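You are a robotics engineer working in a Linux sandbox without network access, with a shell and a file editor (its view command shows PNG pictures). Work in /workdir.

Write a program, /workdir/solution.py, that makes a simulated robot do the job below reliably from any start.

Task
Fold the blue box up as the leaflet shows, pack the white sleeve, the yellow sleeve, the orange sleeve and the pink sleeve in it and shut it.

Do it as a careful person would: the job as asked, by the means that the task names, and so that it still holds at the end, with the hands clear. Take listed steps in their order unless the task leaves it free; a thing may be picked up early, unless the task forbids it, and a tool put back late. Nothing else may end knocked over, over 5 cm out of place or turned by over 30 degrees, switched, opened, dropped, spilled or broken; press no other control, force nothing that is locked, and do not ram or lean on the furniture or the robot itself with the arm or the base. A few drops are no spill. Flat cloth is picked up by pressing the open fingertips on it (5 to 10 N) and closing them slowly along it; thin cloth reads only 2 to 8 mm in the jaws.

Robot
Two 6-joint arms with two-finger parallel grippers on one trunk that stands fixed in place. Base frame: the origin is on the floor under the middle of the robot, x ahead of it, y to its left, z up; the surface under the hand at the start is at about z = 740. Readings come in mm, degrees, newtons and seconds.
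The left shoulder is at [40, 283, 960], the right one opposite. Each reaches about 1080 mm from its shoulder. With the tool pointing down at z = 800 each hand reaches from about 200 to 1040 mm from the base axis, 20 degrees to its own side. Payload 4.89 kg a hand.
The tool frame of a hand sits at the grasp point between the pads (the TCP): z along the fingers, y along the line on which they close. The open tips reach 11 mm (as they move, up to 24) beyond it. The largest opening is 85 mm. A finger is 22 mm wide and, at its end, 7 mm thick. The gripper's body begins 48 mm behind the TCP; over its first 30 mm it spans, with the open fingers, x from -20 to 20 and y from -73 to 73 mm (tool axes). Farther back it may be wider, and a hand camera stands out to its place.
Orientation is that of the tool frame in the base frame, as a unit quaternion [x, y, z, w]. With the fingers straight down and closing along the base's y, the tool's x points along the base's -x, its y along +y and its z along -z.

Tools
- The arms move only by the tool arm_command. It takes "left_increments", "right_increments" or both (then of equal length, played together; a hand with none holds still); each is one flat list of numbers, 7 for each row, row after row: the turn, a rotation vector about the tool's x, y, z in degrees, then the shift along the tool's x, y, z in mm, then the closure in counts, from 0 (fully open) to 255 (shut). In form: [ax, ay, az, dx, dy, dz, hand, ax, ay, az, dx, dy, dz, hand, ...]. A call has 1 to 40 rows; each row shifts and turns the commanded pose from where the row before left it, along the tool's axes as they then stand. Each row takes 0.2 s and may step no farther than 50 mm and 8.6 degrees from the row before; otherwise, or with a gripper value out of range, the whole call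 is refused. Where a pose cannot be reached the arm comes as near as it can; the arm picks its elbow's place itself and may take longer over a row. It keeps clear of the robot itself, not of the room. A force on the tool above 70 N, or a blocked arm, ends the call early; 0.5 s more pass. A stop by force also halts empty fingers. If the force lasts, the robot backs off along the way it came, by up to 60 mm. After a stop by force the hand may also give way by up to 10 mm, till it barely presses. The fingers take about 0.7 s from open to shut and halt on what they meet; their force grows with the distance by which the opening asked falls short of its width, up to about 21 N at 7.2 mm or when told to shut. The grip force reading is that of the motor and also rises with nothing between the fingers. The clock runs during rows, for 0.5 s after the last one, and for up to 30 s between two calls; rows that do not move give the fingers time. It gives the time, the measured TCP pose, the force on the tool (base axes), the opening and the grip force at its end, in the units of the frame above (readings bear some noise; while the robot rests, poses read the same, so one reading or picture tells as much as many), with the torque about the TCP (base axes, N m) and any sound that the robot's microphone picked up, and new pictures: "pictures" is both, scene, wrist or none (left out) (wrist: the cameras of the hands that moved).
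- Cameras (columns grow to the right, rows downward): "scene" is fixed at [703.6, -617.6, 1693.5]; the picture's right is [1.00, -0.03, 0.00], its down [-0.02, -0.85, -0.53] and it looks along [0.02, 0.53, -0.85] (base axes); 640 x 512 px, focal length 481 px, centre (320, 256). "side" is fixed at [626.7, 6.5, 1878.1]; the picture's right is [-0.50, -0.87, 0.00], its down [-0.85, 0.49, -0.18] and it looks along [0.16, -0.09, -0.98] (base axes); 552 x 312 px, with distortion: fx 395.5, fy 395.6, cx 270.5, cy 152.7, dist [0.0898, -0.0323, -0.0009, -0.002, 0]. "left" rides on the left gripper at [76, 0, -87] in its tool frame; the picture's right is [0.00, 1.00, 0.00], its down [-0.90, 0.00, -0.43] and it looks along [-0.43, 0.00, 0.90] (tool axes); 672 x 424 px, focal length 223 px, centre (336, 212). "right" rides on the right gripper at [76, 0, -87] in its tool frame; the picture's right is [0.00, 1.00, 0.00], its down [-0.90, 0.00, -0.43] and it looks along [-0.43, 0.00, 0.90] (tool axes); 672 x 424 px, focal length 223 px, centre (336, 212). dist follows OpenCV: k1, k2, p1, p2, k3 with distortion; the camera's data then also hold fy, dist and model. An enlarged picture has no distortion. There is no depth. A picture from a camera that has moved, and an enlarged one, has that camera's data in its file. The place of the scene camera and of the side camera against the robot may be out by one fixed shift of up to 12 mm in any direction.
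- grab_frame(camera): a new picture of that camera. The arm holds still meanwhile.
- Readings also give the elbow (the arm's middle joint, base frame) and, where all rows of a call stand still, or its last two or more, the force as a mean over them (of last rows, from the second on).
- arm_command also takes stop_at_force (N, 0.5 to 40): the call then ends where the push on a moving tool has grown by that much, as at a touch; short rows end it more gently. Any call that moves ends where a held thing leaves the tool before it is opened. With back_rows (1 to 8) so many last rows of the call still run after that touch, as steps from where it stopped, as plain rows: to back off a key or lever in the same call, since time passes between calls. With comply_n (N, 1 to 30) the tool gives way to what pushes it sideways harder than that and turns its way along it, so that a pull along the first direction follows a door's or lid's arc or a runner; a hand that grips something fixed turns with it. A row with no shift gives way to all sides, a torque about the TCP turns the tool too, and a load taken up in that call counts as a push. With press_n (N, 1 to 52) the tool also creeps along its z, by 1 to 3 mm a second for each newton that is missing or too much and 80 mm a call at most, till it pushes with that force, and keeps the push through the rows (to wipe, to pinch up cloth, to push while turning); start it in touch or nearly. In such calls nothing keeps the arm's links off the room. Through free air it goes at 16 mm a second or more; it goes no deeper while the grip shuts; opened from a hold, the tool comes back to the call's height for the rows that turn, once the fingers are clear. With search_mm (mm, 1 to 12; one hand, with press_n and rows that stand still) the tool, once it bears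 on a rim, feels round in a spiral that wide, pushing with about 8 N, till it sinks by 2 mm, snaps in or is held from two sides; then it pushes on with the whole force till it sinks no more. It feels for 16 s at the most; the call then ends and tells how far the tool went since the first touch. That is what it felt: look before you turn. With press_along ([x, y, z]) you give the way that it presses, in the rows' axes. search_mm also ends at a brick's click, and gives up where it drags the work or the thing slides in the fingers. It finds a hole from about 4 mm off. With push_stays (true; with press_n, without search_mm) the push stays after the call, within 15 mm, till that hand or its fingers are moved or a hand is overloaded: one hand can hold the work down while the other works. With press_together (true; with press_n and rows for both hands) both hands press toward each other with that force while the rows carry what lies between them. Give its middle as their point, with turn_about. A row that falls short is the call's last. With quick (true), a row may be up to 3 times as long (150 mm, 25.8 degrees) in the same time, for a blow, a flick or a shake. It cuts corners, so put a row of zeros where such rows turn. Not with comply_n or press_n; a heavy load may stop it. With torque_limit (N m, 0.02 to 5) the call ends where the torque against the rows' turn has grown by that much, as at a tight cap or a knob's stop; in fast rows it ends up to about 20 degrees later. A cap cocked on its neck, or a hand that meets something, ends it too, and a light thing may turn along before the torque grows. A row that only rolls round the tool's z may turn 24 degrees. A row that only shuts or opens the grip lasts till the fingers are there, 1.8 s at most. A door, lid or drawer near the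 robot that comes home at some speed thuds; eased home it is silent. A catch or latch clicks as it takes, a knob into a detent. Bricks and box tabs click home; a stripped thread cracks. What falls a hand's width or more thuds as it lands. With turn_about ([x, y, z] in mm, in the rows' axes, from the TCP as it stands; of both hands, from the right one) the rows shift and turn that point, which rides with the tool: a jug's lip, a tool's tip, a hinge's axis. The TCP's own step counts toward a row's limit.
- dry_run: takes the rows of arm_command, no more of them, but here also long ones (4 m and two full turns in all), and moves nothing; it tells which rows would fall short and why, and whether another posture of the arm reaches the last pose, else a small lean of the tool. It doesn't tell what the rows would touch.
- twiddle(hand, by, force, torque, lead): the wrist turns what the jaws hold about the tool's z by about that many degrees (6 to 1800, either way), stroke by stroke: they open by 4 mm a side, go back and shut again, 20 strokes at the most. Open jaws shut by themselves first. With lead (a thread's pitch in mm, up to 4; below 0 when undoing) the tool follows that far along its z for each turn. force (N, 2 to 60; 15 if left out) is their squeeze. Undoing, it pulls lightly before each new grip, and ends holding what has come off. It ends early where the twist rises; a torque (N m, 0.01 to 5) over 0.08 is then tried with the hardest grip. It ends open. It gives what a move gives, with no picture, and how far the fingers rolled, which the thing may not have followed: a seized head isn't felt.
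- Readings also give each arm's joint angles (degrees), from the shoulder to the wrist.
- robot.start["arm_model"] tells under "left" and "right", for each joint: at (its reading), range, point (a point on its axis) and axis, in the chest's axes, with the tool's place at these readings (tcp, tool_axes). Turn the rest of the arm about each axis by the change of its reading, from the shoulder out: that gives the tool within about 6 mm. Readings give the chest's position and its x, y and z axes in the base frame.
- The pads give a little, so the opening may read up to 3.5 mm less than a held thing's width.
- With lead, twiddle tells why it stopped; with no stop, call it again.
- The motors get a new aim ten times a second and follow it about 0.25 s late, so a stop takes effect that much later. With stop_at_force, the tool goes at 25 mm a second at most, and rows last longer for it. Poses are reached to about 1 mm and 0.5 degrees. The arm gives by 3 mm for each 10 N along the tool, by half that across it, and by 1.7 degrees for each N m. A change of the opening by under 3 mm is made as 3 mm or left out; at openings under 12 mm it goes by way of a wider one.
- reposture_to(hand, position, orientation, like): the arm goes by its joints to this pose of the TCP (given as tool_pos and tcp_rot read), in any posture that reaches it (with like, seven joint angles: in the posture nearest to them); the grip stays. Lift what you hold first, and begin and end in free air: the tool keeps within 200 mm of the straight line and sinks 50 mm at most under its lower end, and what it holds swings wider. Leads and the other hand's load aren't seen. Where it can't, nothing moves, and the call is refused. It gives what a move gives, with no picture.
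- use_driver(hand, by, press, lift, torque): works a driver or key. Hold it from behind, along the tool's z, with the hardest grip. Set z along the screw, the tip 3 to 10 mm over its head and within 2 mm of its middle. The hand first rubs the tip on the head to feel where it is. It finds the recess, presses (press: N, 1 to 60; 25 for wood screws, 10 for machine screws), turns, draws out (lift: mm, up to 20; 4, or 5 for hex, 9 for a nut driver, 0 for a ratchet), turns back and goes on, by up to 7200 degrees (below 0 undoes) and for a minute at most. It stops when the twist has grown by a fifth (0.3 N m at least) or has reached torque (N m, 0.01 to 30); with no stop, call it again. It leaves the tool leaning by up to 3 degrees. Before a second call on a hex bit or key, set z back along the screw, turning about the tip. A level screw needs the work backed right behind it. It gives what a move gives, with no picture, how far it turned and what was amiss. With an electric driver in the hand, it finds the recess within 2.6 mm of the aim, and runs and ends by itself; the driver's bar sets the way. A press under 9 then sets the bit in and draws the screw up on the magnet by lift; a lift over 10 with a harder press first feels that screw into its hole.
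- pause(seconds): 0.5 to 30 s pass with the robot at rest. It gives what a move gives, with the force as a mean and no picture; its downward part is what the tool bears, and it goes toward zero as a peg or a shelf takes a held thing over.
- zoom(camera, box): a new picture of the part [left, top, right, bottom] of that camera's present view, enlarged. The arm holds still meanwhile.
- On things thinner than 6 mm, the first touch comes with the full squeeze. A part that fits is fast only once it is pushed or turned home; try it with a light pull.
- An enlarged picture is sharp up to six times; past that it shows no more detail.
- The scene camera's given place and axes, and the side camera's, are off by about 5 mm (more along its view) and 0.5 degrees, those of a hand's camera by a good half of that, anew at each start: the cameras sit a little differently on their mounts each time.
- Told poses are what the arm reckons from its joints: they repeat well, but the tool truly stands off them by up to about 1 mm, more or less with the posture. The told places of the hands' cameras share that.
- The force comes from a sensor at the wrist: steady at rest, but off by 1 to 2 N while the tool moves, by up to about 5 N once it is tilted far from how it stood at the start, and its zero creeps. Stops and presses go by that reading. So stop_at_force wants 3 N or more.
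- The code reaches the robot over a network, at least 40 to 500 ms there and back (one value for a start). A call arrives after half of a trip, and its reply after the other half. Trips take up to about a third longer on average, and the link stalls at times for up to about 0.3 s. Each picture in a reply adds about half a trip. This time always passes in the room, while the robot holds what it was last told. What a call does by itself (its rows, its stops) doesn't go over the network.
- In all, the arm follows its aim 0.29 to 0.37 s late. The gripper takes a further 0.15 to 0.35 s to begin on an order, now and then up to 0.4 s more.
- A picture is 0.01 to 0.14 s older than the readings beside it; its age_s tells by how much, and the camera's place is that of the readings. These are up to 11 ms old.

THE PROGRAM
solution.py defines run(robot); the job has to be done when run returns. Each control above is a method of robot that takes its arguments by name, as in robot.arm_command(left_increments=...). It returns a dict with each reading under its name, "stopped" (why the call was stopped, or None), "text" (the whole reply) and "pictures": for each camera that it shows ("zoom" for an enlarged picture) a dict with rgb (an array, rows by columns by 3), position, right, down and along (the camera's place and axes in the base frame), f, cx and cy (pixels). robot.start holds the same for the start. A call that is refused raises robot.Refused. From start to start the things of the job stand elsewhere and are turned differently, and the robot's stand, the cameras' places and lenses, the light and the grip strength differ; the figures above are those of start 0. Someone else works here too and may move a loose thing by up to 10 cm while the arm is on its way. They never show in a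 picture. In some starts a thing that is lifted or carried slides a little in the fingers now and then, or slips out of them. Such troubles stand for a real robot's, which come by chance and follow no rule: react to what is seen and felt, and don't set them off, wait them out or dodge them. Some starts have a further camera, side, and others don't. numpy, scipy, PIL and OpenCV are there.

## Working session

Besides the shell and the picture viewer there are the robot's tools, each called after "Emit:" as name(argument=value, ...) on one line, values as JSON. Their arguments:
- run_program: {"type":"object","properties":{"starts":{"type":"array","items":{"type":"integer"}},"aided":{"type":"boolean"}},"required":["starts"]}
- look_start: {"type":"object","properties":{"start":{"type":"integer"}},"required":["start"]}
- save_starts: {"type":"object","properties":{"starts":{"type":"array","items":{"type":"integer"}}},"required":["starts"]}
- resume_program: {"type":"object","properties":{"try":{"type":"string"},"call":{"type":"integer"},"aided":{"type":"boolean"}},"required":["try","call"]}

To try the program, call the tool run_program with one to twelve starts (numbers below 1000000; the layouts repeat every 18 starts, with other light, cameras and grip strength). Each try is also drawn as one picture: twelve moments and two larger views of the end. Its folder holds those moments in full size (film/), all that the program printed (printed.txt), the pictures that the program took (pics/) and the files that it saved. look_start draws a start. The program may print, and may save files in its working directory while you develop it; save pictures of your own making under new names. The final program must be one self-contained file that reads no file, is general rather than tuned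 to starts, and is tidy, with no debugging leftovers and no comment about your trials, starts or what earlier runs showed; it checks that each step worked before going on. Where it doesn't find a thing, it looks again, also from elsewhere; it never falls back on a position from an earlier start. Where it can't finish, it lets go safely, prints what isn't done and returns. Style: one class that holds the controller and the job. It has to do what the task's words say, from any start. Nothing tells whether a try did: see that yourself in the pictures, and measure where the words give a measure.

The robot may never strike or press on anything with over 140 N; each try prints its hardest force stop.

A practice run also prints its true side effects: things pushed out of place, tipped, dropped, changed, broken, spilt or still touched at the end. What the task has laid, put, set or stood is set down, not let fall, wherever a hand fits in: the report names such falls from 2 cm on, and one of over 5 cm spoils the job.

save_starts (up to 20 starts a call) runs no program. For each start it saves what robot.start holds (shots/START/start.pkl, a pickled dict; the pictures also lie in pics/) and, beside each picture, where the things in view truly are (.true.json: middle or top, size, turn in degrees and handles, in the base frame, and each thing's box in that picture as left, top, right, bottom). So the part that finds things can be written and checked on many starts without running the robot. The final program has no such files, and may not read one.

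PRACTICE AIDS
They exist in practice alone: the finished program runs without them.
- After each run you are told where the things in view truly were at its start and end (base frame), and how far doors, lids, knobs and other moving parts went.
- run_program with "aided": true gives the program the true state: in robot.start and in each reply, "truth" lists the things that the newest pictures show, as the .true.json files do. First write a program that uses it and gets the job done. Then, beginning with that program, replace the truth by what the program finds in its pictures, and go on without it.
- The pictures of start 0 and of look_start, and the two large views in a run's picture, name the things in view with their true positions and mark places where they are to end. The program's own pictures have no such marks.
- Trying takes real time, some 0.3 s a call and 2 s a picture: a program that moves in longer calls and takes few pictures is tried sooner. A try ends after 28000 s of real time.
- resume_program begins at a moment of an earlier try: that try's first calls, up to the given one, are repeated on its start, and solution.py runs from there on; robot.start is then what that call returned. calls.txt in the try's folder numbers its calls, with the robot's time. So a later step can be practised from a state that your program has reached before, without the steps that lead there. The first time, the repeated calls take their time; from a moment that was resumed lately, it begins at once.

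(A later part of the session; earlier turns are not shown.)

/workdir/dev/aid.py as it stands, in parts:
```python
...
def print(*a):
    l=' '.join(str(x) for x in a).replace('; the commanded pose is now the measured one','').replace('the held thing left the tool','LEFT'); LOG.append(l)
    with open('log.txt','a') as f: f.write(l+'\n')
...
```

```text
truly, at the end (base frame, mm): blue box middle [626.0, -2.0, 741.0], turned -89.0 degrees; white sleeve middle [633.0, 36.0, 764.0], turned 2.0 degrees; blue box inside top [630.0, -2.0, 742.0], turned -89.0 degrees; yellow sleeve middle [634.0, 80.0, 764.0], turned 2.0 degrees; orange sleeve middle [635.0, -8.0, 764.0], turned 2.0 degrees; pink sleeve middle [637.0, -70.0, 764.0], turned 2.0 degrees; blue box right wall top middle [628.0, -113.0, 803.0], turned to 87.9 degrees (shut 90.0, open 0.0); blue box left wall top middle [624.0, 110.0, 803.0], turned to 87.3 degrees (shut 90.0, open 0.0); blue box right lid wing middle [624.0, -107.0, 779.0], turned to 89.0 degrees (shut 90.0, open 0.0); blue box right front ear middle [584.0, -114.0, 771.0], turned to 89.7 degrees (shut 90.0, open 0.0); blue box left lid wing middle [620.0, 104.0, 779.0], turned to 89.0 degrees (shut 90.0, open 0.0); blue box right outer wall middle [628.0, -115.0, 772.0], turned to 89.6 degrees (shut 90.0, open 0.0); blue box left front ear middle [581.0, 109.0, 771.0], turned to 89.7 degrees (shut 90.0, open 0.0); blue box right inner wall middle [628.0, -110.0, 773.0], turned to 91.4 degrees (shut 90.0, open 0.0); blue box left outer wall middle [624.0, 112.0, 772.0], turned to 89.6 degrees (shut 90.0, open 0.0); blue box left inner wall middle [624.0, 107.0, 773.0], turned to 92.1 degrees (shut 90.0, open 0.0)
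truly, parts that move: blue box left back ear turns from 90 (shut) to 0 (open) degrees: 0 at the start, -7.2 to 160.6 on the way, 89.7 at the end; blue box left wall top turns from 90 (shut) to 0 (open) degrees: 0 at the start, -0.3 to 98.5 on the way, 87.3 at the end; blue box left inner wall turns from 90 (shut) to 0 (open) degrees: 0 at the start, -0.6 to 107.1 on the way, 92.1 at the end; blue box left outer wall turns from 90 (shut) to 0 (open) degrees: 0 at the start, -0.1 to 89.8 on the way, 89.6 at the end; blue box left lid wing turns from 90 (shut) to 0 (open) degrees: 0 at the start, -0.1 to 116.9 on the way, 89 at the end; blue box back wall turns from 90 (shut) to 0 (open) degrees: -0 at the start, -0 to 91.3 on the way, 91.2 at the end; blue box right front ear turns from 90 (shut) to 0 (open) degrees: -0 at the start, -9.9 to 156.3 on the way, 89.7 at the end; blue box left front ear turns from 90 (shut) to 0 (open) degrees: -0 at the start, -9.9 to 158.4 on the way, 89.7 at the end
Could not pack the yellow sleeve: a move was stopped: stopped in row 4 (left hand): the held thing left the tool; the commanded pose is now the measured one.
The box is folded, packed and shut.

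start 87: the program ran to its end; ended at 974 s after 443 calls; force stops 0; side effects: none; picture: runs/083_start87/film.png
truly, at the start (base frame, mm): blue box middle [678.0, -62.0, 741.0], turned -61.0 degrees; white sleeve middle [703.0, 259.0, 762.0], turned -179.0 degrees; blue box inside top [682.0, -60.0, 742.0], turned -61.0 degrees; yellow sleeve middle [642.0, 444.0, 762.0], turned -111.0 degrees; orange sleeve middle [738.0, -374.0, 762.0], turned 13.0 degrees; pink sleeve middle [741.0, -545.0, 762.0], turned 171.0 degrees; blue box left inner wall middle [576.0, 122.0, 741.0], turned to 0.0 degrees (shut 90.0, open 0.0); blue box left wall top middle [592.0, 93.0, 741.0], turned to 0.0 degrees (shut 90.0, open 0.0); blue box left outer wall middle [608.0, 64.0, 741.0], turned to 0.0 degrees (shut 90.0, open 0.0); blue box left front ear middle [512.0, 13.0, 741.0], turned to -0.0 degrees (shut 90.0, open 0.0); blue box right front ear middle [655.0, -243.0, 741.0], turned to -0.0 degrees (shut 90.0, open 0.0); blue box left back ear middle [701.0, 118.0, 741.0], turned to 0.0 degrees (shut 90.0, open 0.0); blue box front wall middle [583.0, -115.0, 741.0], turned to 0.0 degrees (shut 90.0, open 0.0); blue box right outer wall middle [749.0, -188.0, 741.0], turned to 0.0 degrees (shut 90.0, open 0.0); blue box right wall top middle [765.0, -218.0, 741.0], turned to 0.0 degrees (shut 90.0, open 0.0); blue box left lid wing middle [809.0, 158.0, 741.0], turned to 0.0 degrees (shut 90.0, open 0.0)
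truly, at the end (base frame, mm): blue box middle [627.0, -2.0, 741.0], turned -90.0 degrees; white sleeve middle [636.0, 32.0, 764.0], turned -180.0 degrees; blue box inside top [631.0, -2.0, 742.0], turned -90.0 degrees; yellow sleeve middle [637.0, 76.0, 764.0], turned -180.0 degrees; orange sleeve middle [638.0, -13.0, 764.0], turned 0.0 degrees; pink sleeve middle [637.0, -72.0, 764.0], turned -179.0 degrees; blue box right wall top middle [628.0, -114.0, 803.0], turned to 89.6 degrees (shut 90.0, open 0.0); blue box left wall top middle [626.0, 109.0, 803.0], turned to 87.5 degrees (shut 90.0, open 0.0); blue box right lid wing middle [624.0, -108.0, 779.0], turned to 89.0 degrees (shut 90.0, open 0.0); blue box left lid wing middle [622.0, 103.0, 779.0], turned to 89.0 degrees (shut 90.0, open 0.0); blue box right front ear middle [585.0, -114.0, 771.0], turned to 89.7 degrees (shut 90.0, open 0.0); blue box left front ear middle [583.0, 109.0, 771.0], turned to 89.7 degrees (shut 90.0, open 0.0); blue box right outer wall middle [628.0, -116.0, 772.0], turned to 89.6 degrees (shut 90.0, open 0.0); blue box right inner wall middle [628.0, -111.0, 772.0], turned to 89.8 degrees (shut 90.0, open 0.0); blue box left outer wall middle [626.0, 111.0, 772.0], turned to 89.6 degrees (shut 90.0, open 0.0); blue box left inner wall middle [626.0, 106.0, 773.0], turned to 91.8 degrees (shut 90.0, open 0.0)
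truly, parts that move: blue box left inner wall turns from 90 (shut) to 0 (open) degrees: 0 at the start, -0.5 to 107.2 on the way, 91.8 at the end; blue box left wall top turns from 90 (shut) to 0 (open) degrees: 0 at the start, -0.3 to 97.3 on the way, 87.5 at the end; blue box left outer wall turns from 90 (shut) to 0 (open) degrees: 0 at the start, 0 to 90.2 on the way, 89.6 at the end; blue box left front ear turns from 90 (shut) to 0 (open) degrees: -0 at the start, -10.1 to 159.4 on the way, 89.7 at the end; blue box right front ear turns from 90 (shut) to 0 (open) degrees: -0 at the start, -10.1 to 156.5 on the way, 89.7 at the end; blue box left back ear turns from 90 (shut) to 0 (open) degrees: 0 at the start, -6.7 to 159.5 on the way, 89.7 at the end; blue box front wall turns from 90 (shut) to 0 (open) degrees: 0 at the start, 0 to 143 on the way, 89.1 at the end; blue box right outer wall turns from 90 (shut) to 0 (open) degrees: 0 at the start, 0 to 90.3 on the way, 89.6 at the end
The box is folded, packed and shut.

start 88: the program ran to its end; ended at 917 s after 497 calls; force stops 0; side effects: none; picture: runs/083_start88/film.png
truly, at the start (base frame, mm): blue box middle [597.0, 43.0, 741.0], turned -62.0 degrees; white sleeve middle [510.0, 377.0, 762.0], turned 119.0 degrees; blue box inside top [600.0, 45.0, 742.0], turned -62.0 degrees; yellow sleeve middle [789.0, 350.0, 762.0], turned -161.0 degrees; orange sleeve middle [771.0, -259.0, 762.0], turned 179.0 degrees; pink sleeve middle [621.0, -373.0, 762.0], turned -124.0 degrees; blue box right front ear middle [570.0, -137.0, 741.0], turned to -0.0 degrees (shut 90.0, open 0.0); blue box right outer wall middle [664.0, -85.0, 741.0], turned to 0.0 degrees (shut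 90.0, open 0.0); blue box right wall top middle [680.0, -114.0, 741.0], turned to 0.0 degrees (shut 90.0, open 0.0); blue box front wall middle [500.0, -8.0, 741.0], turned to 0.0 degrees (shut 90.0, open 0.0); blue box right inner wall middle [695.0, -143.0, 741.0], turned to 0.0 degrees (shut 90.0, open 0.0); blue box left inner wall middle [499.0, 230.0, 741.0], turned to 0.0 degrees (shut 90.0, open 0.0); blue box left wall top middle [514.0, 200.0, 741.0], turned to 0.0 degrees (shut 90.0, open 0.0); blue box left outer wall middle [530.0, 171.0, 741.0], turned to 0.0 degrees (shut 90.0, open 0.0); blue box left back ear middle [624.0, 223.0, 741.0], turned to 0.0 degrees (shut 90.0, open 0.0); blue box left front ear middle [433.0, 123.0, 741.0], turned to -0.0 degrees (shut 90.0, open 0.0)
truly, at the end (base frame, mm): blue box middle [624.0, 0.0, 741.0], turned -89.0 degrees; white sleeve middle [631.0, 36.0, 764.0], turned -179.0 degrees; blue box inside top [628.0, 0.0, 742.0], turned -89.0 degrees; yellow sleeve middle [633.0, 80.0, 764.0], turned -179.0 degrees; orange sleeve middle [631.0, -8.0, 764.0], turned -179.0 degrees; pink sleeve middle [634.0, -67.0, 764.0], turned -178.0 degrees; blue box right wall top middle [625.0, -111.0, 803.0], turned to 91.2 degrees (shut 90.0, open 0.0); blue box left wall top middle [623.0, 112.0, 803.0], turned to 88.0 degrees (shut 90.0, open 0.0); blue box right lid wing middle [621.0, -105.0, 779.0], turned to 89.0 degrees (shut 90.0, open 0.0); blue box left lid wing middle [619.0, 106.0, 779.0], turned to 89.0 degrees (shut 90.0, open 0.0); blue box right front ear middle [582.0, -111.0, 771.0], turned to 89.7 degrees (shut 90.0, open 0.0); blue box left front ear middle [580.0, 111.0, 771.0], turned to 89.7 degrees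 (shut 90.0, open 0.0); blue box right outer wall middle [626.0, -113.0, 772.0], turned to 89.6 degrees (shut 90.0, open 0.0); blue box left outer wall middle [623.0, 114.0, 772.0], turned to 89.6 degrees (shut 90.0, open 0.0); blue box right inner wall middle [625.0, -108.0, 772.0], turned to 88.2 degrees (shut 90.0, open 0.0); blue box left inner wall middle [623.0, 109.0, 773.0], turned to 91.3 degrees (shut 90.0, open 0.0)
truly, parts that move: blue box right front ear turns from 90 (shut) to 0 (open) degrees: -0 at the start, -9.1 to 155.8 on the way, 89.7 at the end; blue box right outer wall turns from 90 (shut) to 0 (open) degrees: 0 at the start, 0 to 91.5 on the way, 89.6 at the end; blue box right wall top turns from 90 (shut) to 0 (open) degrees: 0 at the start, -0.4 to 101.9 on the way, 91.2 at the end; blue box front wall turns from 90 (shut) to 0 (open) degrees: 0 at the start, 0 to 142.5 on the way, 89.2 at the end; blue box right inner wall turns from 90 (shut) to 0 (open) degrees: 0 at the start, -1.3 to 105.9 on the way, 88.2 at the end; blue box left inner wall turns from 90 (shut) to 0 (open) degrees: 0 at the start, -0.8 to 106.2 on the way, 91.3 at the end; blue box left wall top turns from 90 (shut) to 0 (open) degrees: 0 at the start, -0.3 to 100.5 on the way, 88 at the end; blue box left outer wall turns from 90 (shut) to 0 (open) degrees: 0 at the start, 0 to 90.2 on the way, 89.6 at the end
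The box is folded, packed and shut.

start 89: the program ran to its end; ended at 871 s after 457 calls; force stops 0; side effects: none; picture: runs/083_start89/film.png
truly, at the start (base frame, mm): blue box middle [698.0, -57.0, 741.0], turned -80.0 degrees; white sleeve middle [622.0, 271.0, 762.0], turned 19.0 degrees; blue box inside top [702.0, -56.0, 742.0], turned -80.0 degrees; yellow sleeve middle [764.0, 364.0, 762.0], turned 99.0 degrees; orange sleeve middle [682.0, -330.0, 762.0], turned 178.0 degrees; pink sleeve middle [665.0, -453.0, 762.0], turned 40.0 degrees; blue box left inner wall middle [661.0, 151.0, 741.0], turned to 0.0 degrees (shut 90.0, open 0.0); blue box left wall top middle [667.0, 118.0, 741.0], turned to 0.0 degrees (shut 90.0, open 0.0); blue box left outer wall middle [672.0, 85.0, 741.0], turned to 0.0 degrees (shut 90.0, open 0.0); blue box left front ear middle [566.0, 68.0, 741.0], turned to -0.0 degrees (shut 90.0, open 0.0); blue box right front ear middle [617.0, -220.0, 741.0], turned to -0.0 degrees (shut 90.0, open 0.0); blue box left back ear middle [778.0, 106.0, 741.0], turned to 0.0 degrees (shut 90.0, open 0.0); blue box right wall top middle [729.0, -232.0, 741.0], turned to 0.0 degrees (shut 90.0, open 0.0); blue box right inner wall middle [735.0, -264.0, 741.0], turned to 0.0 degrees (shut 90.0, open 0.0); blue box right outer wall middle [723.0, -199.0, 741.0], turned to 0.0 degrees (shut 90.0, open 0.0); blue box front wall middle [590.0, -76.0, 741.0], turned to 0.0 degrees (shut 90.0, open 0.0)
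truly, at the end (base frame, mm): blue box middle [624.0, -4.0, 741.0], turned -89.0 degrees; white sleeve middle [632.0, 30.0, 764.0], turned 1.0 degrees; blue box inside top [628.0, -4.0, 742.0], turned -89.0 degrees; yellow sleeve middle [632.0, 74.0, 764.0], turned -179.0 degrees; orange sleeve middle [634.0, -14.0, 764.0], turned -179.0 degrees; pink sleeve middle [636.0, -75.0, 764.0], turned 1.0 degrees; blue box left wall top middle [623.0, 107.0, 803.0], turned to 89.8 degrees (shut 90.0, open 0.0); blue box right wall top middle [626.0, -116.0, 803.0], turned to 89.8 degrees (shut 90.0, open 0.0); blue box left lid wing middle [619.0, 101.0, 778.0], turned to 89.0 degrees (shut 90.0, open 0.0); blue box right lid wing middle [622.0, -110.0, 778.0], turned to 89.0 degrees (shut 90.0, open 0.0); blue box left front ear middle [580.0, 106.0, 771.0], turned to 89.7 degrees (shut 90.0, open 0.0); blue box left outer wall middle [623.0, 109.0, 772.0], turned to 89.6 degrees (shut 90.0, open 0.0); blue box right outer wall middle [626.0, -118.0, 772.0], turned to 89.6 degrees (shut 90.0, open 0.0); blue box left inner wall middle [623.0, 104.0, 772.0], turned to 89.6 degrees (shut 90.0, open 0.0); blue box right inner wall middle [626.0, -113.0, 772.0], turned to 89.6 degrees (shut 90.0, open 0.0); blue box left back ear middle [665.0, 107.0, 770.0], turned to 89.7 degrees (shut 90.0, open 0.0)
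truly, parts that move: blue box left inner wall turns from 90 (shut) to 0 (open) degrees: 0 at the start, -1.2 to 105.4 on the way, 89.6 at the end; blue box left wall top turns from 90 (shut) to 0 (open) degrees: 0 at the start, -0.3 to 102.8 on the way, 89.8 at the end; blue box left outer wall turns from 90 (shut) to 0 (open) degrees: 0 at the start, 0 to 91 on the way, 89.6 at the end; blue box left front ear turns from 90 (shut) to 0 (open) degrees: -0 at the start, -10.6 to 159 on the way, 89.7 at the end; blue box right front ear turns from 90 (shut) to 0 (open) degrees: -0 at the start, -10.6 to 155.1 on the way, 89.7 at the end; blue box left back ear turns from 90 (shut) to 0 (open) degrees: 0 at the start, -7 to 161.3 on the way, 89.7 at the end; blue box right wall top turns from 90 (shut) to 0 (open) degrees: 0 at the start, -0.2 to 103 on the way, 89.8 at the end; blue box right inner wall turns from 90 (shut) to 0 (open) degrees: 0 at the start, -0.3 to 104.2 on the way, 89.6 at the end
The box is folded, packed and shut.

start 90: the program ran to its end; ended at 1039 s after 478 calls; force stops 0; side effects: none; picture: runs/083_start90/film.png
truly, at the start (base frame, mm): blue box middle [735.0, -145.0, 741.0], turned -31.0 degrees; white sleeve middle [829.0, 371.0, 762.0], turned -168.0 degrees; blue box inside top [737.0, -141.0, 742.0], turned -31.0 degrees; yellow sleeve middle [728.0, 273.0, 762.0], turned 167.0 degrees; orange sleeve middle [809.0, -376.0, 762.0], turned 7.0 degrees; pink sleeve middle [671.0, -410.0, 762.0], turned 61.0 degrees; blue box front wall middle [678.0, -238.0, 741.0], turned to 0.0 degrees (shut 90.0, open 0.0); blue box left lid wing middle [740.0, 112.0, 741.0], turned to 0.0 degrees (shut 90.0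, open 0.0); blue box left front ear middle [553.0, -161.0, 741.0], turned to -0.0 degrees (shut 90.0, open 0.0); blue box right front ear middle [804.0, -313.0, 741.0], turned to -0.0 degrees (shut 90.0, open 0.0); blue box left back ear middle [665.0, 24.0, 741.0], turned to 0.0 degrees (shut 90.0, open 0.0); blue box left outer wall middle [611.0, -70.0, 741.0], turned to 0.0 degrees (shut 90.0, open 0.0); blue box right outer wall middle [858.0, -220.0, 741.0], turned to 0.0 degrees (shut 90.0, open 0.0); blue box left wall top middle [583.0, -53.0, 741.0], turned to 0.0 degrees (shut 90.0, open 0.0); blue box lid middle [848.0, 41.0, 741.0], turned to 0.0 degrees (shut 90.0, open 0.0); blue box tuck flap middle [902.0, 131.0, 741.0], turned to -0.0 degrees (shut 90.0, open 0.0)
truly, at the end (base frame, mm): blue box middle [626.0, -3.0, 741.0], turned -90.0 degrees; white sleeve middle [635.0, 35.0, 764.0], turned 179.0 degrees; blue box inside top [630.0, -3.0, 742.0], turned -90.0 degrees; yellow sleeve middle [634.0, 79.0, 764.0], turned 179.0 degrees; orange sleeve middle [636.0, -9.0, 764.0], turned -1.0 degrees; pink sleeve middle [636.0, -72.0, 764.0], turned 1.0 degrees; blue box right wall top middle [626.0, -114.0, 803.0], turned to 90.7 degrees (shut 90.0, open 0.0); blue box left wall top middle [625.0, 109.0, 803.0], turned to 89.8 degrees (shut 90.0, open 0.0); blue box right lid wing middle [622.0, -108.0, 780.0], turned to 89.0 degrees (shut 90.0, open 0.0); blue box left lid wing middle [620.0, 103.0, 780.0], turned to 87.9 degrees (shut 90.0, open 0.0); blue box right front ear middle [583.0, -114.0, 771.0], turned to 89.7 degrees (shut 90.0, open 0.0); blue box left front ear middle [582.0, 108.0, 771.0], turned to 89.7 degrees (shut 90.0, open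 0.0); blue box right outer wall middle [626.0, -116.0, 772.0], turned to 89.6 degrees (shut 90.0, open 0.0); blue box left outer wall middle [625.0, 111.0, 772.0], turned to 89.6 degrees (shut 90.0, open 0.0); blue box right inner wall middle [626.0, -111.0, 772.0], turned to 88.6 degrees (shut 90.0, open 0.0); blue box left inner wall middle [625.0, 106.0, 772.0], turned to 90.6 degrees (shut 90.0, open 0.0)
truly, parts that move: blue box front wall turns from 90 (shut) to 0 (open) degrees: 0 at the start, 0 to 143.4 on the way, 89.2 at the end; blue box left lid wing turns from 90 (shut) to 0 (open) degrees: 0 at the start, 0 to 117.2 on the way, 87.9 at the end; blue box left front ear turns from 90 (shut) to 0 (open) degrees: -0 at the start, -10.9 to 160.2 on the way, 89.7 at the end; blue box right front ear turns from 90 (shut) to 0 (open) degrees: -0 at the start, -10.9 to 156.1 on the way, 89.7 at the end; blue box left back ear turns from 90 (shut) to 0 (open) degrees: 0 at the start, -7 to 159.7 on the way, 89.7 at the end; blue box left outer wall turns from 90 (shut) to 0 (open) degrees: 0 at the start, 0 to 90.5 on the way, 89.6 at the end; blue box right outer wall turns from 90 (shut) to 0 (open) degrees: 0 at the start, 0 to 90.3 on the way, 89.6 at the end; blue box left wall top turns from 90 (shut) to 0 (open) degrees: 0 at the start, -0.3 to 101.8 on the way, 89.8 at the end
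The box is folded, packed and shut.

start 91: the program ran to its end; ended at 841 s after 442 calls; force stops 0; side effects: none; picture: runs/083_start91/film.png
truly, at the start (base frame, mm): blue box middle [683.0, -57.0, 741.0], turned -64.0 degrees; white sleeve middle [658.0, 251.0, 762.0], turned -9.0 degrees; blue box inside top [687.0, -55.0, 742.0], turned -64.0 degrees; yellow sleeve middle [753.0, 438.0, 762.0], turned 105.0 degrees; orange sleeve middle [713.0, -406.0, 762.0], turned 3.0 degrees; pink sleeve middle [686.0, -511.0, 762.0], turned 46.0 degrees; blue box left back ear middle [717.0, 123.0, 741.0], turned to 0.0 degrees (shut 90.0, open 0.0); blue box left inner wall middle [591.0, 133.0, 741.0], turned to 0.0 degrees (shut 90.0, open 0.0); blue box left wall top middle [606.0, 103.0, 741.0], turned to 0.0 degrees (shut 90.0, open 0.0); blue box left outer wall middle [620.0, 73.0, 741.0], turned to 0.0 degrees (shut 90.0, open 0.0); blue box right front ear middle [650.0, -236.0, 741.0], turned to -0.0 degrees (shut 90.0, open 0.0); blue box left lid wing middle [827.0, 156.0, 741.0], turned to 0.0 degrees (shut 90.0, open 0.0); blue box front wall middle [585.0, -104.0, 741.0], turned to 0.0 degrees (shut 90.0, open 0.0); blue box left front ear middle [522.0, 28.0, 741.0], turned to -0.0 degrees (shut 90.0, open 0.0); blue box back wall middle [782.0, -9.0, 741.0], turned to -0.0 degrees (shut 90.0, open 0.0); blue box right outer wall middle [747.0, -186.0, 741.0], turned to 0.0 degrees (shut 90.0, open 0.0)
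truly, at the end (base frame, mm): blue box middle [625.0, 1.0, 741.0], turned -90.0 degrees; white sleeve middle [633.0, 35.0, 764.0], turned 1.0 degrees; blue box inside top [629.0, 1.0, 742.0], turned -90.0 degrees; yellow sleeve middle [635.0, 80.0, 764.0], turned -179.0 degrees; orange sleeve middle [633.0, -9.0, 764.0], turned 1.0 degrees; pink sleeve middle [635.0, -68.0, 764.0], turned 0.0 degrees; blue box right wall top middle [625.0, -110.0, 803.0], turned to 88.2 degrees (shut 90.0, open 0.0); blue box left wall top middle [625.0, 112.0, 803.0], turned to 90.3 degrees (shut 90.0, open 0.0); blue box right lid wing middle [621.0, -104.0, 779.0], turned to 89.0 degrees (shut 90.0, open 0.0); blue box left lid wing middle [621.0, 106.0, 779.0], turned to 89.0 degrees (shut 90.0, open 0.0); blue box right front ear middle [582.0, -110.0, 771.0], turned to 89.7 degrees (shut 90.0, open 0.0); blue box left front ear middle [582.0, 112.0, 771.0], turned to 89.7 degrees (shut 90.0, open 0.0); blue box right outer wall middle [625.0, -113.0, 772.0], turned to 89.6 degrees (shut 90.0, open 0.0); blue box left outer wall middle [625.0, 115.0, 772.0], turned to 89.6 degrees (shut 90.0, open 0.0); blue box right inner wall middle [625.0, -107.0, 773.0], turned to 91.2 degrees (shut 90.0, open 0.0); blue box left inner wall middle [625.0, 109.0, 772.0], turned to 89.1 degrees (shut 90.0, open 0.0)
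truly, parts that move: blue box left back ear turns from 90 (shut) to 0 (open) degrees: 0 at the start, -7 to 160.8 on the way, 89.7 at the end; blue box left inner wall turns from 90 (shut) to 0 (open) degrees: 0 at the start, -0.6 to 98.3 on the way, 89.1 at the end; blue box left wall top turns from 90 (shut) to 0 (open) degrees: 0 at the start, -0.3 to 101.1 on the way, 90.3 at the end; blue box left outer wall turns from 90 (shut) to 0 (open) degrees: 0 at the start, 0 to 90.3 on the way, 89.6 at the end; blue box right front ear turns from 90 (shut) to 0 (open) degrees: -0 at the start, -10 to 155.9 on the way, 89.7 at the end; blue box left lid wing turns from 90 (shut) to 0 (open) degrees: 0 at the start, 0 to 116.5 on the way, 89 at the end; blue box front wall turns from 90 (shut) to 0 (open) degrees: 0 at the start, 0 to 143 on the way, 89.1 at the end; blue box left front ear turns from 90 (shut) to 0 (open) degrees: -0 at the start, -10 to 159.1 on the way, 89.7 at the end
The box is folded, packed and shut.

start 92: the program ran to its end; ended at 937 s after 464 calls; force stops 0; side effects: none; picture: runs/083_start92/film.png
truly, at the start (base frame, mm): blue box middle [623.0, 31.0, 741.0], turned -74.0 degrees; white sleeve middle [796.0, 416.0, 762.0], turned -29.0 degrees; blue box inside top [627.0, 32.0, 742.0], turned -74.0 degrees; yellow sleeve middle [652.0, 506.0, 762.0], turned -111.0 degrees; orange sleeve middle [562.0, -362.0, 762.0], turned 135.0 degrees; pink sleeve middle [769.0, -318.0, 762.0], turned 135.0 degrees; blue box right front ear middle [559.0, -140.0, 741.0], turned to -0.0 degrees (shut 90.0, open 0.0); blue box left back ear middle [687.0, 201.0, 741.0], turned to 0.0 degrees (shut 90.0, open 0.0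); blue box left inner wall middle [566.0, 234.0, 741.0], turned to 0.0 degrees (shut 90.0, open 0.0); blue box right wall top middle [672.0, -140.0, 741.0], turned to 0.0 degrees (shut 90.0, open 0.0); blue box right inner wall middle [681.0, -172.0, 741.0], turned to 0.0 degrees (shut 90.0, open 0.0); blue box left wall top middle [575.0, 202.0, 741.0], turned to 0.0 degrees (shut 90.0, open 0.0); blue box left lid wing middle [802.0, 215.0, 741.0], turned to 0.0 degrees (shut 90.0, open 0.0); blue box right outer wall middle [663.0, -108.0, 741.0], turned to 0.0 degrees (shut 90.0, open 0.0); blue box left outer wall middle [584.0, 170.0, 741.0], turned to 0.0 degrees (shut 90.0, open 0.0); blue box front wall middle [518.0, 1.0, 741.0], turned to 0.0 degrees (shut 90.0, open 0.0)
truly, at the end (base frame, mm): blue box middle [626.0, 1.0, 741.0], turned -89.0 degrees; white sleeve middle [633.0, 39.0, 764.0], turned 1.0 degrees; blue box inside top [630.0, 1.0, 742.0], turned -89.0 degrees; yellow sleeve middle [634.0, 83.0, 764.0], turned -179.0 degrees; orange sleeve middle [635.0, -5.0, 764.0], turned -179.0 degrees; pink sleeve middle [636.0, -67.0, 764.0], turned -178.0 degrees; blue box left wall top middle [624.0, 112.0, 803.0], turned to 87.3 degrees (shut 90.0, open 0.0); blue box right wall top middle [628.0, -111.0, 803.0], turned to 88.5 degrees (shut 90.0, open 0.0); blue box left lid wing middle [620.0, 106.0, 779.0], turned to 89.0 degrees (shut 90.0, open 0.0); blue box right lid wing middle [623.0, -105.0, 779.0], turned to 89.0 degrees (shut 90.0, open 0.0); blue box left front ear middle [581.0, 111.0, 771.0], turned to 89.7 degrees (shut 90.0, open 0.0); blue box right front ear middle [584.0, -111.0, 771.0], turned to 89.7 degrees (shut 90.0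, open 0.0); blue box left outer wall middle [624.0, 114.0, 772.0], turned to 89.6 degrees (shut 90.0, open 0.0); blue box right outer wall middle [628.0, -113.0, 772.0], turned to 89.6 degrees (shut 90.0, open 0.0); blue box left inner wall middle [624.0, 109.0, 773.0], turned to 92.0 degrees (shut 90.0, open 0.0); blue box right inner wall middle [628.0, -108.0, 773.0], turned to 90.8 degrees (shut 90.0, open 0.0)
truly, parts that move: blue box right front ear turns from 90 (shut) to 0 (open) degrees: -0 at the start, -9.7 to 158 on the way, 89.7 at the end; blue box left back ear turns from 90 (shut) to 0 (open) degrees: 0 at the start, -6.8 to 159.6 on the way, 89.7 at the end; blue box left inner wall turns from 90 (shut) to 0 (open) degrees: 0 at the start, 0 to 107.6 on the way, 92 at the end; blue box right wall top turns from 90 (shut) to 0 (open) degrees: 0 at the start, -0.3 to 102.4 on the way, 88.5 at the end; blue box right inner wall turns from 90 (shut) to 0 (open) degrees: 0 at the start, -1.3 to 105.9 on the way, 90.8 at the end; blue box left wall top turns from 90 (shut) to 0 (open) degrees: 0 at the start, -0.2 to 100 on the way, 87.3 at the end; blue box left lid wing turns from 90 (shut) to 0 (open) degrees: 0 at the start, -0.5 to 116.7 on the way, 89 at the end; blue box right outer wall turns from 90 (shut) to 0 (open) degrees: 0 at the start, -0.1 to 91.4 on the way, 89.6 at the end
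Could not pack the yellow sleeve: a move was stopped: stopped in row 7 (left hand): the held thing left the tool; the commanded pose is now the measured one.
The box is folded, packed and shut.
```

```bash
cd /workdir && cmp solution.py src_083/solution_083.py && echo same && wc -l solution.py && grep -n -i -E "truth|open\(|pickle|imwrite|debug|start [0-9]" solution.py | head; ls runs | tail -14; for s in 82 83 86 92; do echo "== $s"; cat runs/083_start$s/printed.txt | tail -20; ls runs/083_start$s; done
```

```text
same
1529 solution.py
081_start77
082_start77
083_start81
083_start82
083_start83
083_start84
083_start85
083_start86
083_start87
083_start88
083_start89
083_start90
083_start91
083_start92
== 82
Could not raise the back wall: a move was stopped: stopped in row 27 (right hand): the force on the tool passed its limit at 70 N (the readings are from after the stop); the commanded pose is now the measured one.
The box is folded, packed and shut.
calls.txt
film
film.png
pics
printed.txt
solution.py
== 83
Could not pack the orange sleeve: a move was stopped: stopped in row 13 (right hand): the held thing left the tool; the commanded pose is now the measured one.
The box is folded, packed and shut.
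calls.txt
film
film.png
pics
printed.txt
solution.py
== 86
Could not pack the yellow sleeve: a move was stopped: stopped in row 4 (left hand): the held thing left the tool; the commanded pose is now the measured one.
The box is folded, packed and shut.
calls.txt
film
film.png
pics
printed.txt
solution.py
== 92
Could not pack the yellow sleeve: a move was stopped: stopped in row 7 (left hand): the held thing left the tool; the commanded pose is now the measured one.
The box is folded, packed and shut.
calls.txt
film
film.png
pics
printed.txt
solution.py
```

```bash
cd /workdir && cat dev/pics.py; for s in 83 92; do echo "== $s"; grep -n -i -E "left the|slip|stopp" runs/083_start$s/calls.txt | cut -c1-220 | head -20; done
```

```text
import sys,glob
from PIL import Image
f=sorted(glob.glob(f'/workdir/runs/{sys.argv[1]}*/pics/*{sys.argv[2]}.png')); K=eval(sys.argv[3]); box=eval(sys.argv[4]) if len(sys.argv)>4 else None
I=[Image.open(f[k]) for k in K]; I=[i.crop(box) if box else i for i in I]; w=int(sys.argv[5]) if len(sys.argv)>5 else 450; h=w*I[0].height//I[0].width
n=min(1350//w,len(K)); W=Image.new('RGB',(w*n,h*((len(K)+n-1)//n)))
for i,m in enumerate(I): W.paste(m.resize((w,h),Image.LANCZOS),((i%n)*w,(i//n)*h))
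W.save('/workdir/dev/v.png'); print([f[k].split('/')[-1] for k in K])
== 83
== 92
```

View /workdir/runs/083_start83/film.png

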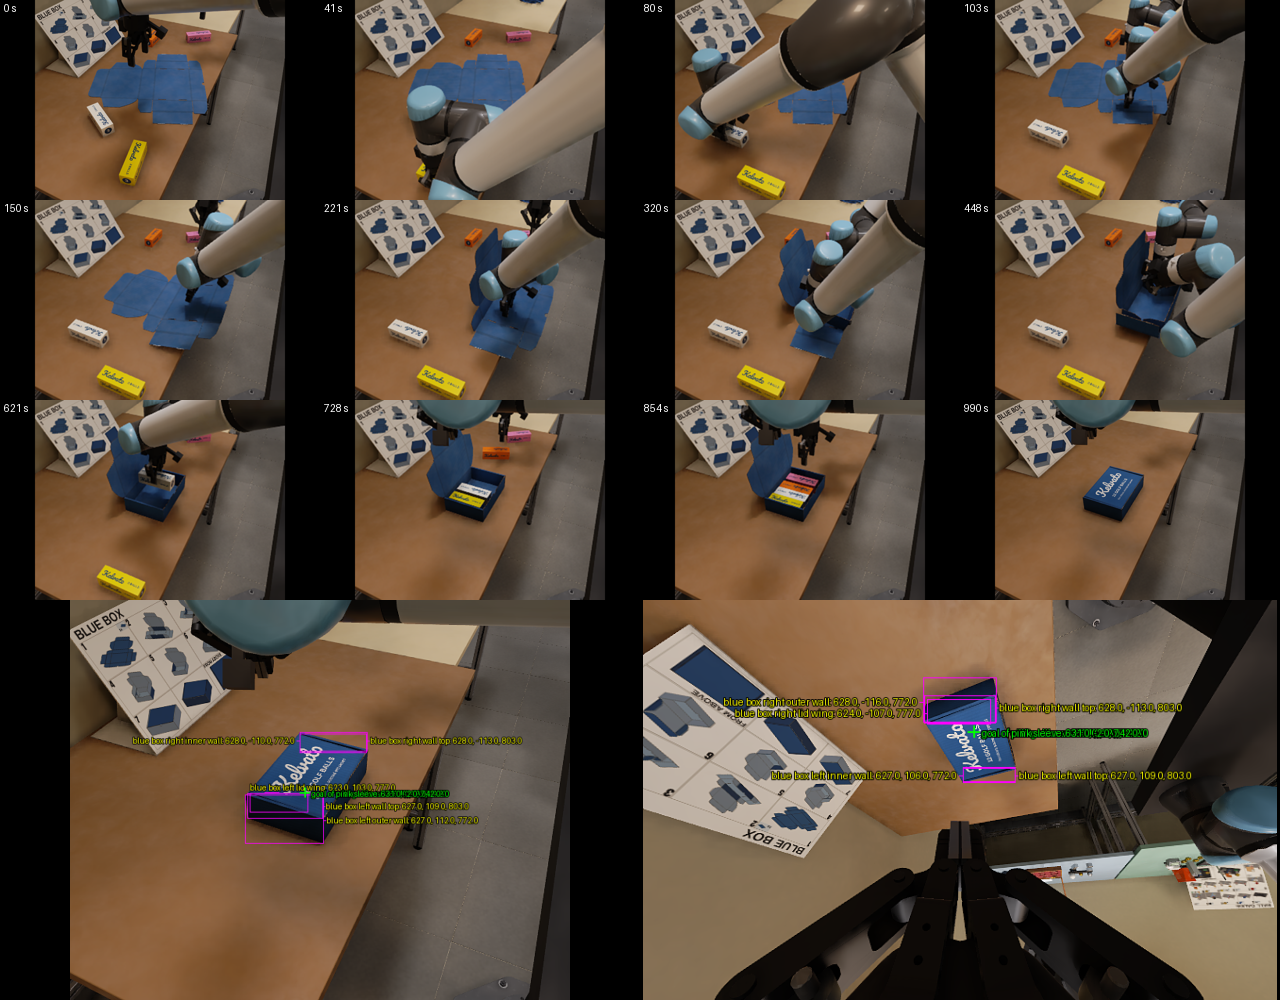

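View /workdir/runs/083_start92/film.png

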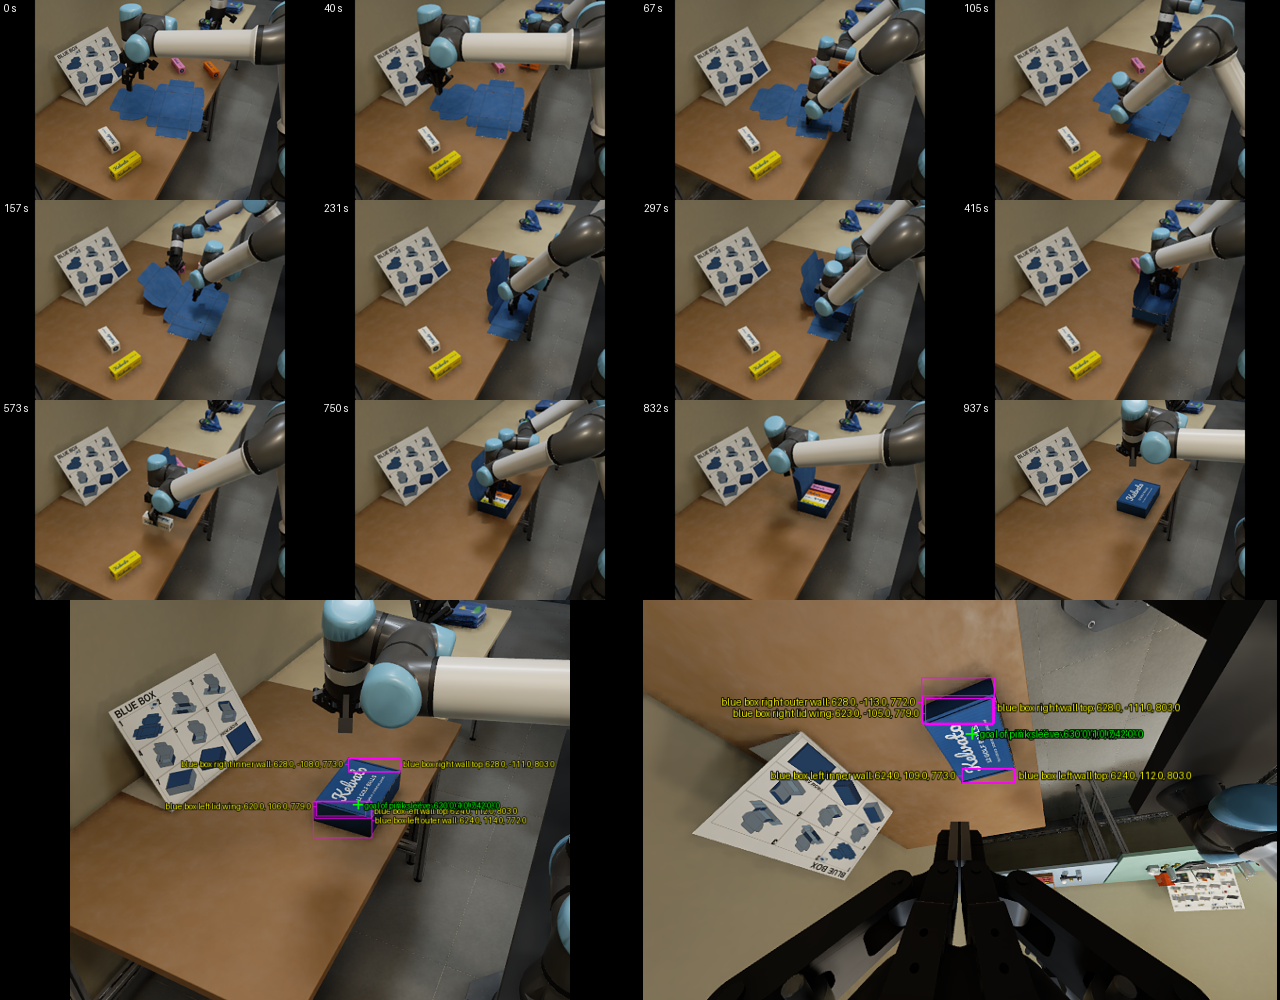

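```bash
cd /workdir && for s in 83 92; do echo "== $s"; ls runs/083_start$s/pics | grep png | tr '\n' ' ' | cut -c1-2500; echo; tail -5 runs/083_start$s/calls.txt | cut -c1-200; done
```

```text
== 83
000_left.png 000_right.png 000_scene.png 000_side.png 003_left.png 004_right.png 008_left.png 009_right.png 013_left.png 014_right.png 018_left.png 024_left.png 028_left.png 032_left.png 035_left.png 041_left.png 045_left.png 052_left.png 055_left.png 059_left.png 062_left.png 068_left.png 073_left.png 074_right.png 086_left.png 087_right.png 110_right.png 130_left.png 131_right.png 144_right.png 147_right.png 157_right.png 169_left.png 179_left.png 182_left.png 193_left.png 200_left.png 201_right.png 211_left.png 212_right.png 221_right.png 232_right.png 245_left.png 278_right.png 294_left.png 295_right.png 304_left.png 305_right.png 308_left.png 313_left.png 316_left.png 320_right.png 321_left.png 325_left.png 328_left.png 335_left.png 339_left.png 345_left.png 348_left.png 352_right.png 353_left.png 356_left.png 359_left.png 366_left.png 371_right.png 376_right.png 379_right.png 386_left.png 387_right.png 391_right.png 394_right.png 399_right.png 402_right.png 406_left.png 407_right.png 410_right.png 413_right.png 421_right.png 434_right.png 439_right.png 444_right.png 447_right.png 451_left.png 452_right.png 455_right.png 458_right.png 466_right.png 470_left.png 471_right.png 481_left.png 482_right.png 485_left.png 486_right.png 497_left.png 498_right.png 509_left.png 510_right.png 528_left.png 529_right.png 

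472 985.0 s arm_command
473 986.3 s pause
474 986.6 s grab_frame
475 987.0 s grab_frame
476 990.3 s arm_command
== 92
000_left.png 000_right.png 000_scene.png 000_side.png 003_left.png 004_right.png 008_left.png 009_right.png 013_left.png 014_right.png 018_right.png 024_right.png 028_right.png 032_right.png 035_right.png 041_right.png 045_left.png 046_right.png 059_left.png 060_right.png 072_left.png 073_right.png 095_right.png 116_left.png 117_right.png 130_right.png 133_right.png 143_right.png 155_left.png 165_left.png 168_left.png 179_left.png 186_left.png 187_right.png 197_left.png 198_right.png 207_right.png 218_right.png 232_left.png 263_right.png 280_left.png 281_right.png 290_left.png 291_right.png 294_left.png 299_left.png 302_left.png 307_right.png 308_left.png 311_left.png 314_left.png 321_left.png 326_left.png 331_left.png 334_left.png 341_left.png 342_right.png 346_left.png 349_left.png 354_left.png 357_left.png 361_right.png 362_left.png 365_left.png 368_left.png 376_left.png 380_right.png 385_right.png 388_right.png 392_left.png 393_right.png 397_right.png 400_right.png 407_right.png 421_right.png 425_right.png 430_right.png 433_right.png 437_left.png 438_right.png 442_right.png 445_right.png 452_right.png 456_left.png 457_right.png 468_left.png 469_right.png 472_left.png 473_right.png 483_left.png 484_right.png 496_left.png 497_right.png 515_left.png 516_right.png 

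460 931.7 s arm_command
461 932.9 s pause
462 933.1 s grab_frame
463 933.4 s grab_frame
464 936.7 s arm_command
```

```bash
cd /workdir && python - <<'E'
from PIL import Image
import glob
a=[f'runs/083_start92/pics/{n}_left.png' for n in ('331','334','341','346','349','354')]
b=sorted(glob.glob('runs/083_start86/pics/*_left.png'))
print([x.split('/')[-1] for x in b])
W=Image.new('RGB',(1344,566))
for i,f in enumerate(a): W.paste(Image.open(f).resize((448,283)),((i%3)*448,(i//3)*283))
W.save('dev/v.png')
E
ls runs/083_start86/film runs/083_start82/film | head -40
```

```text
['000_left.png', '003_left.png', '009_left.png', '014_left.png', '019_left.png', '025_left.png', '029_left.png', '033_left.png', '036_left.png', '043_left.png', '047_left.png', '061_left.png', '076_left.png', '120_left.png', '160_left.png', '170_left.png', '173_left.png', '184_left.png', '191_left.png', '202_left.png', '236_left.png', '286_left.png', '296_left.png', '300_left.png', '305_left.png', '308_left.png', '314_left.png', '317_left.png', '320_left.png', '327_left.png', '332_left.png', '337_left.png', '344_left.png', '348_left.png', '354_left.png', '357_left.png', '362_left.png', '365_left.png', '368_left.png', '376_left.png', '392_left.png', '437_left.png', '456_left.png', '467_left.png', '472_left.png', '483_left.png', '496_left.png', '515_left.png']
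runs/083_start82/film:
00_0s.png
01_43s.png
02_79s.png
03_116s.png
04_182s.png
05_263s.png
06_371s.png
07_518s.png
08_719s.png
09_840s.png
10_985s.png
11_1123s.png

runs/083_start86/film:
00_0s.png
01_42s.png
02_79s.png
03_118s.png
04_175s.png
05_252s.png
06_390s.png
07_545s.png
08_712s.png
09_835s.png
10_980s.png
11_1095s.png
```

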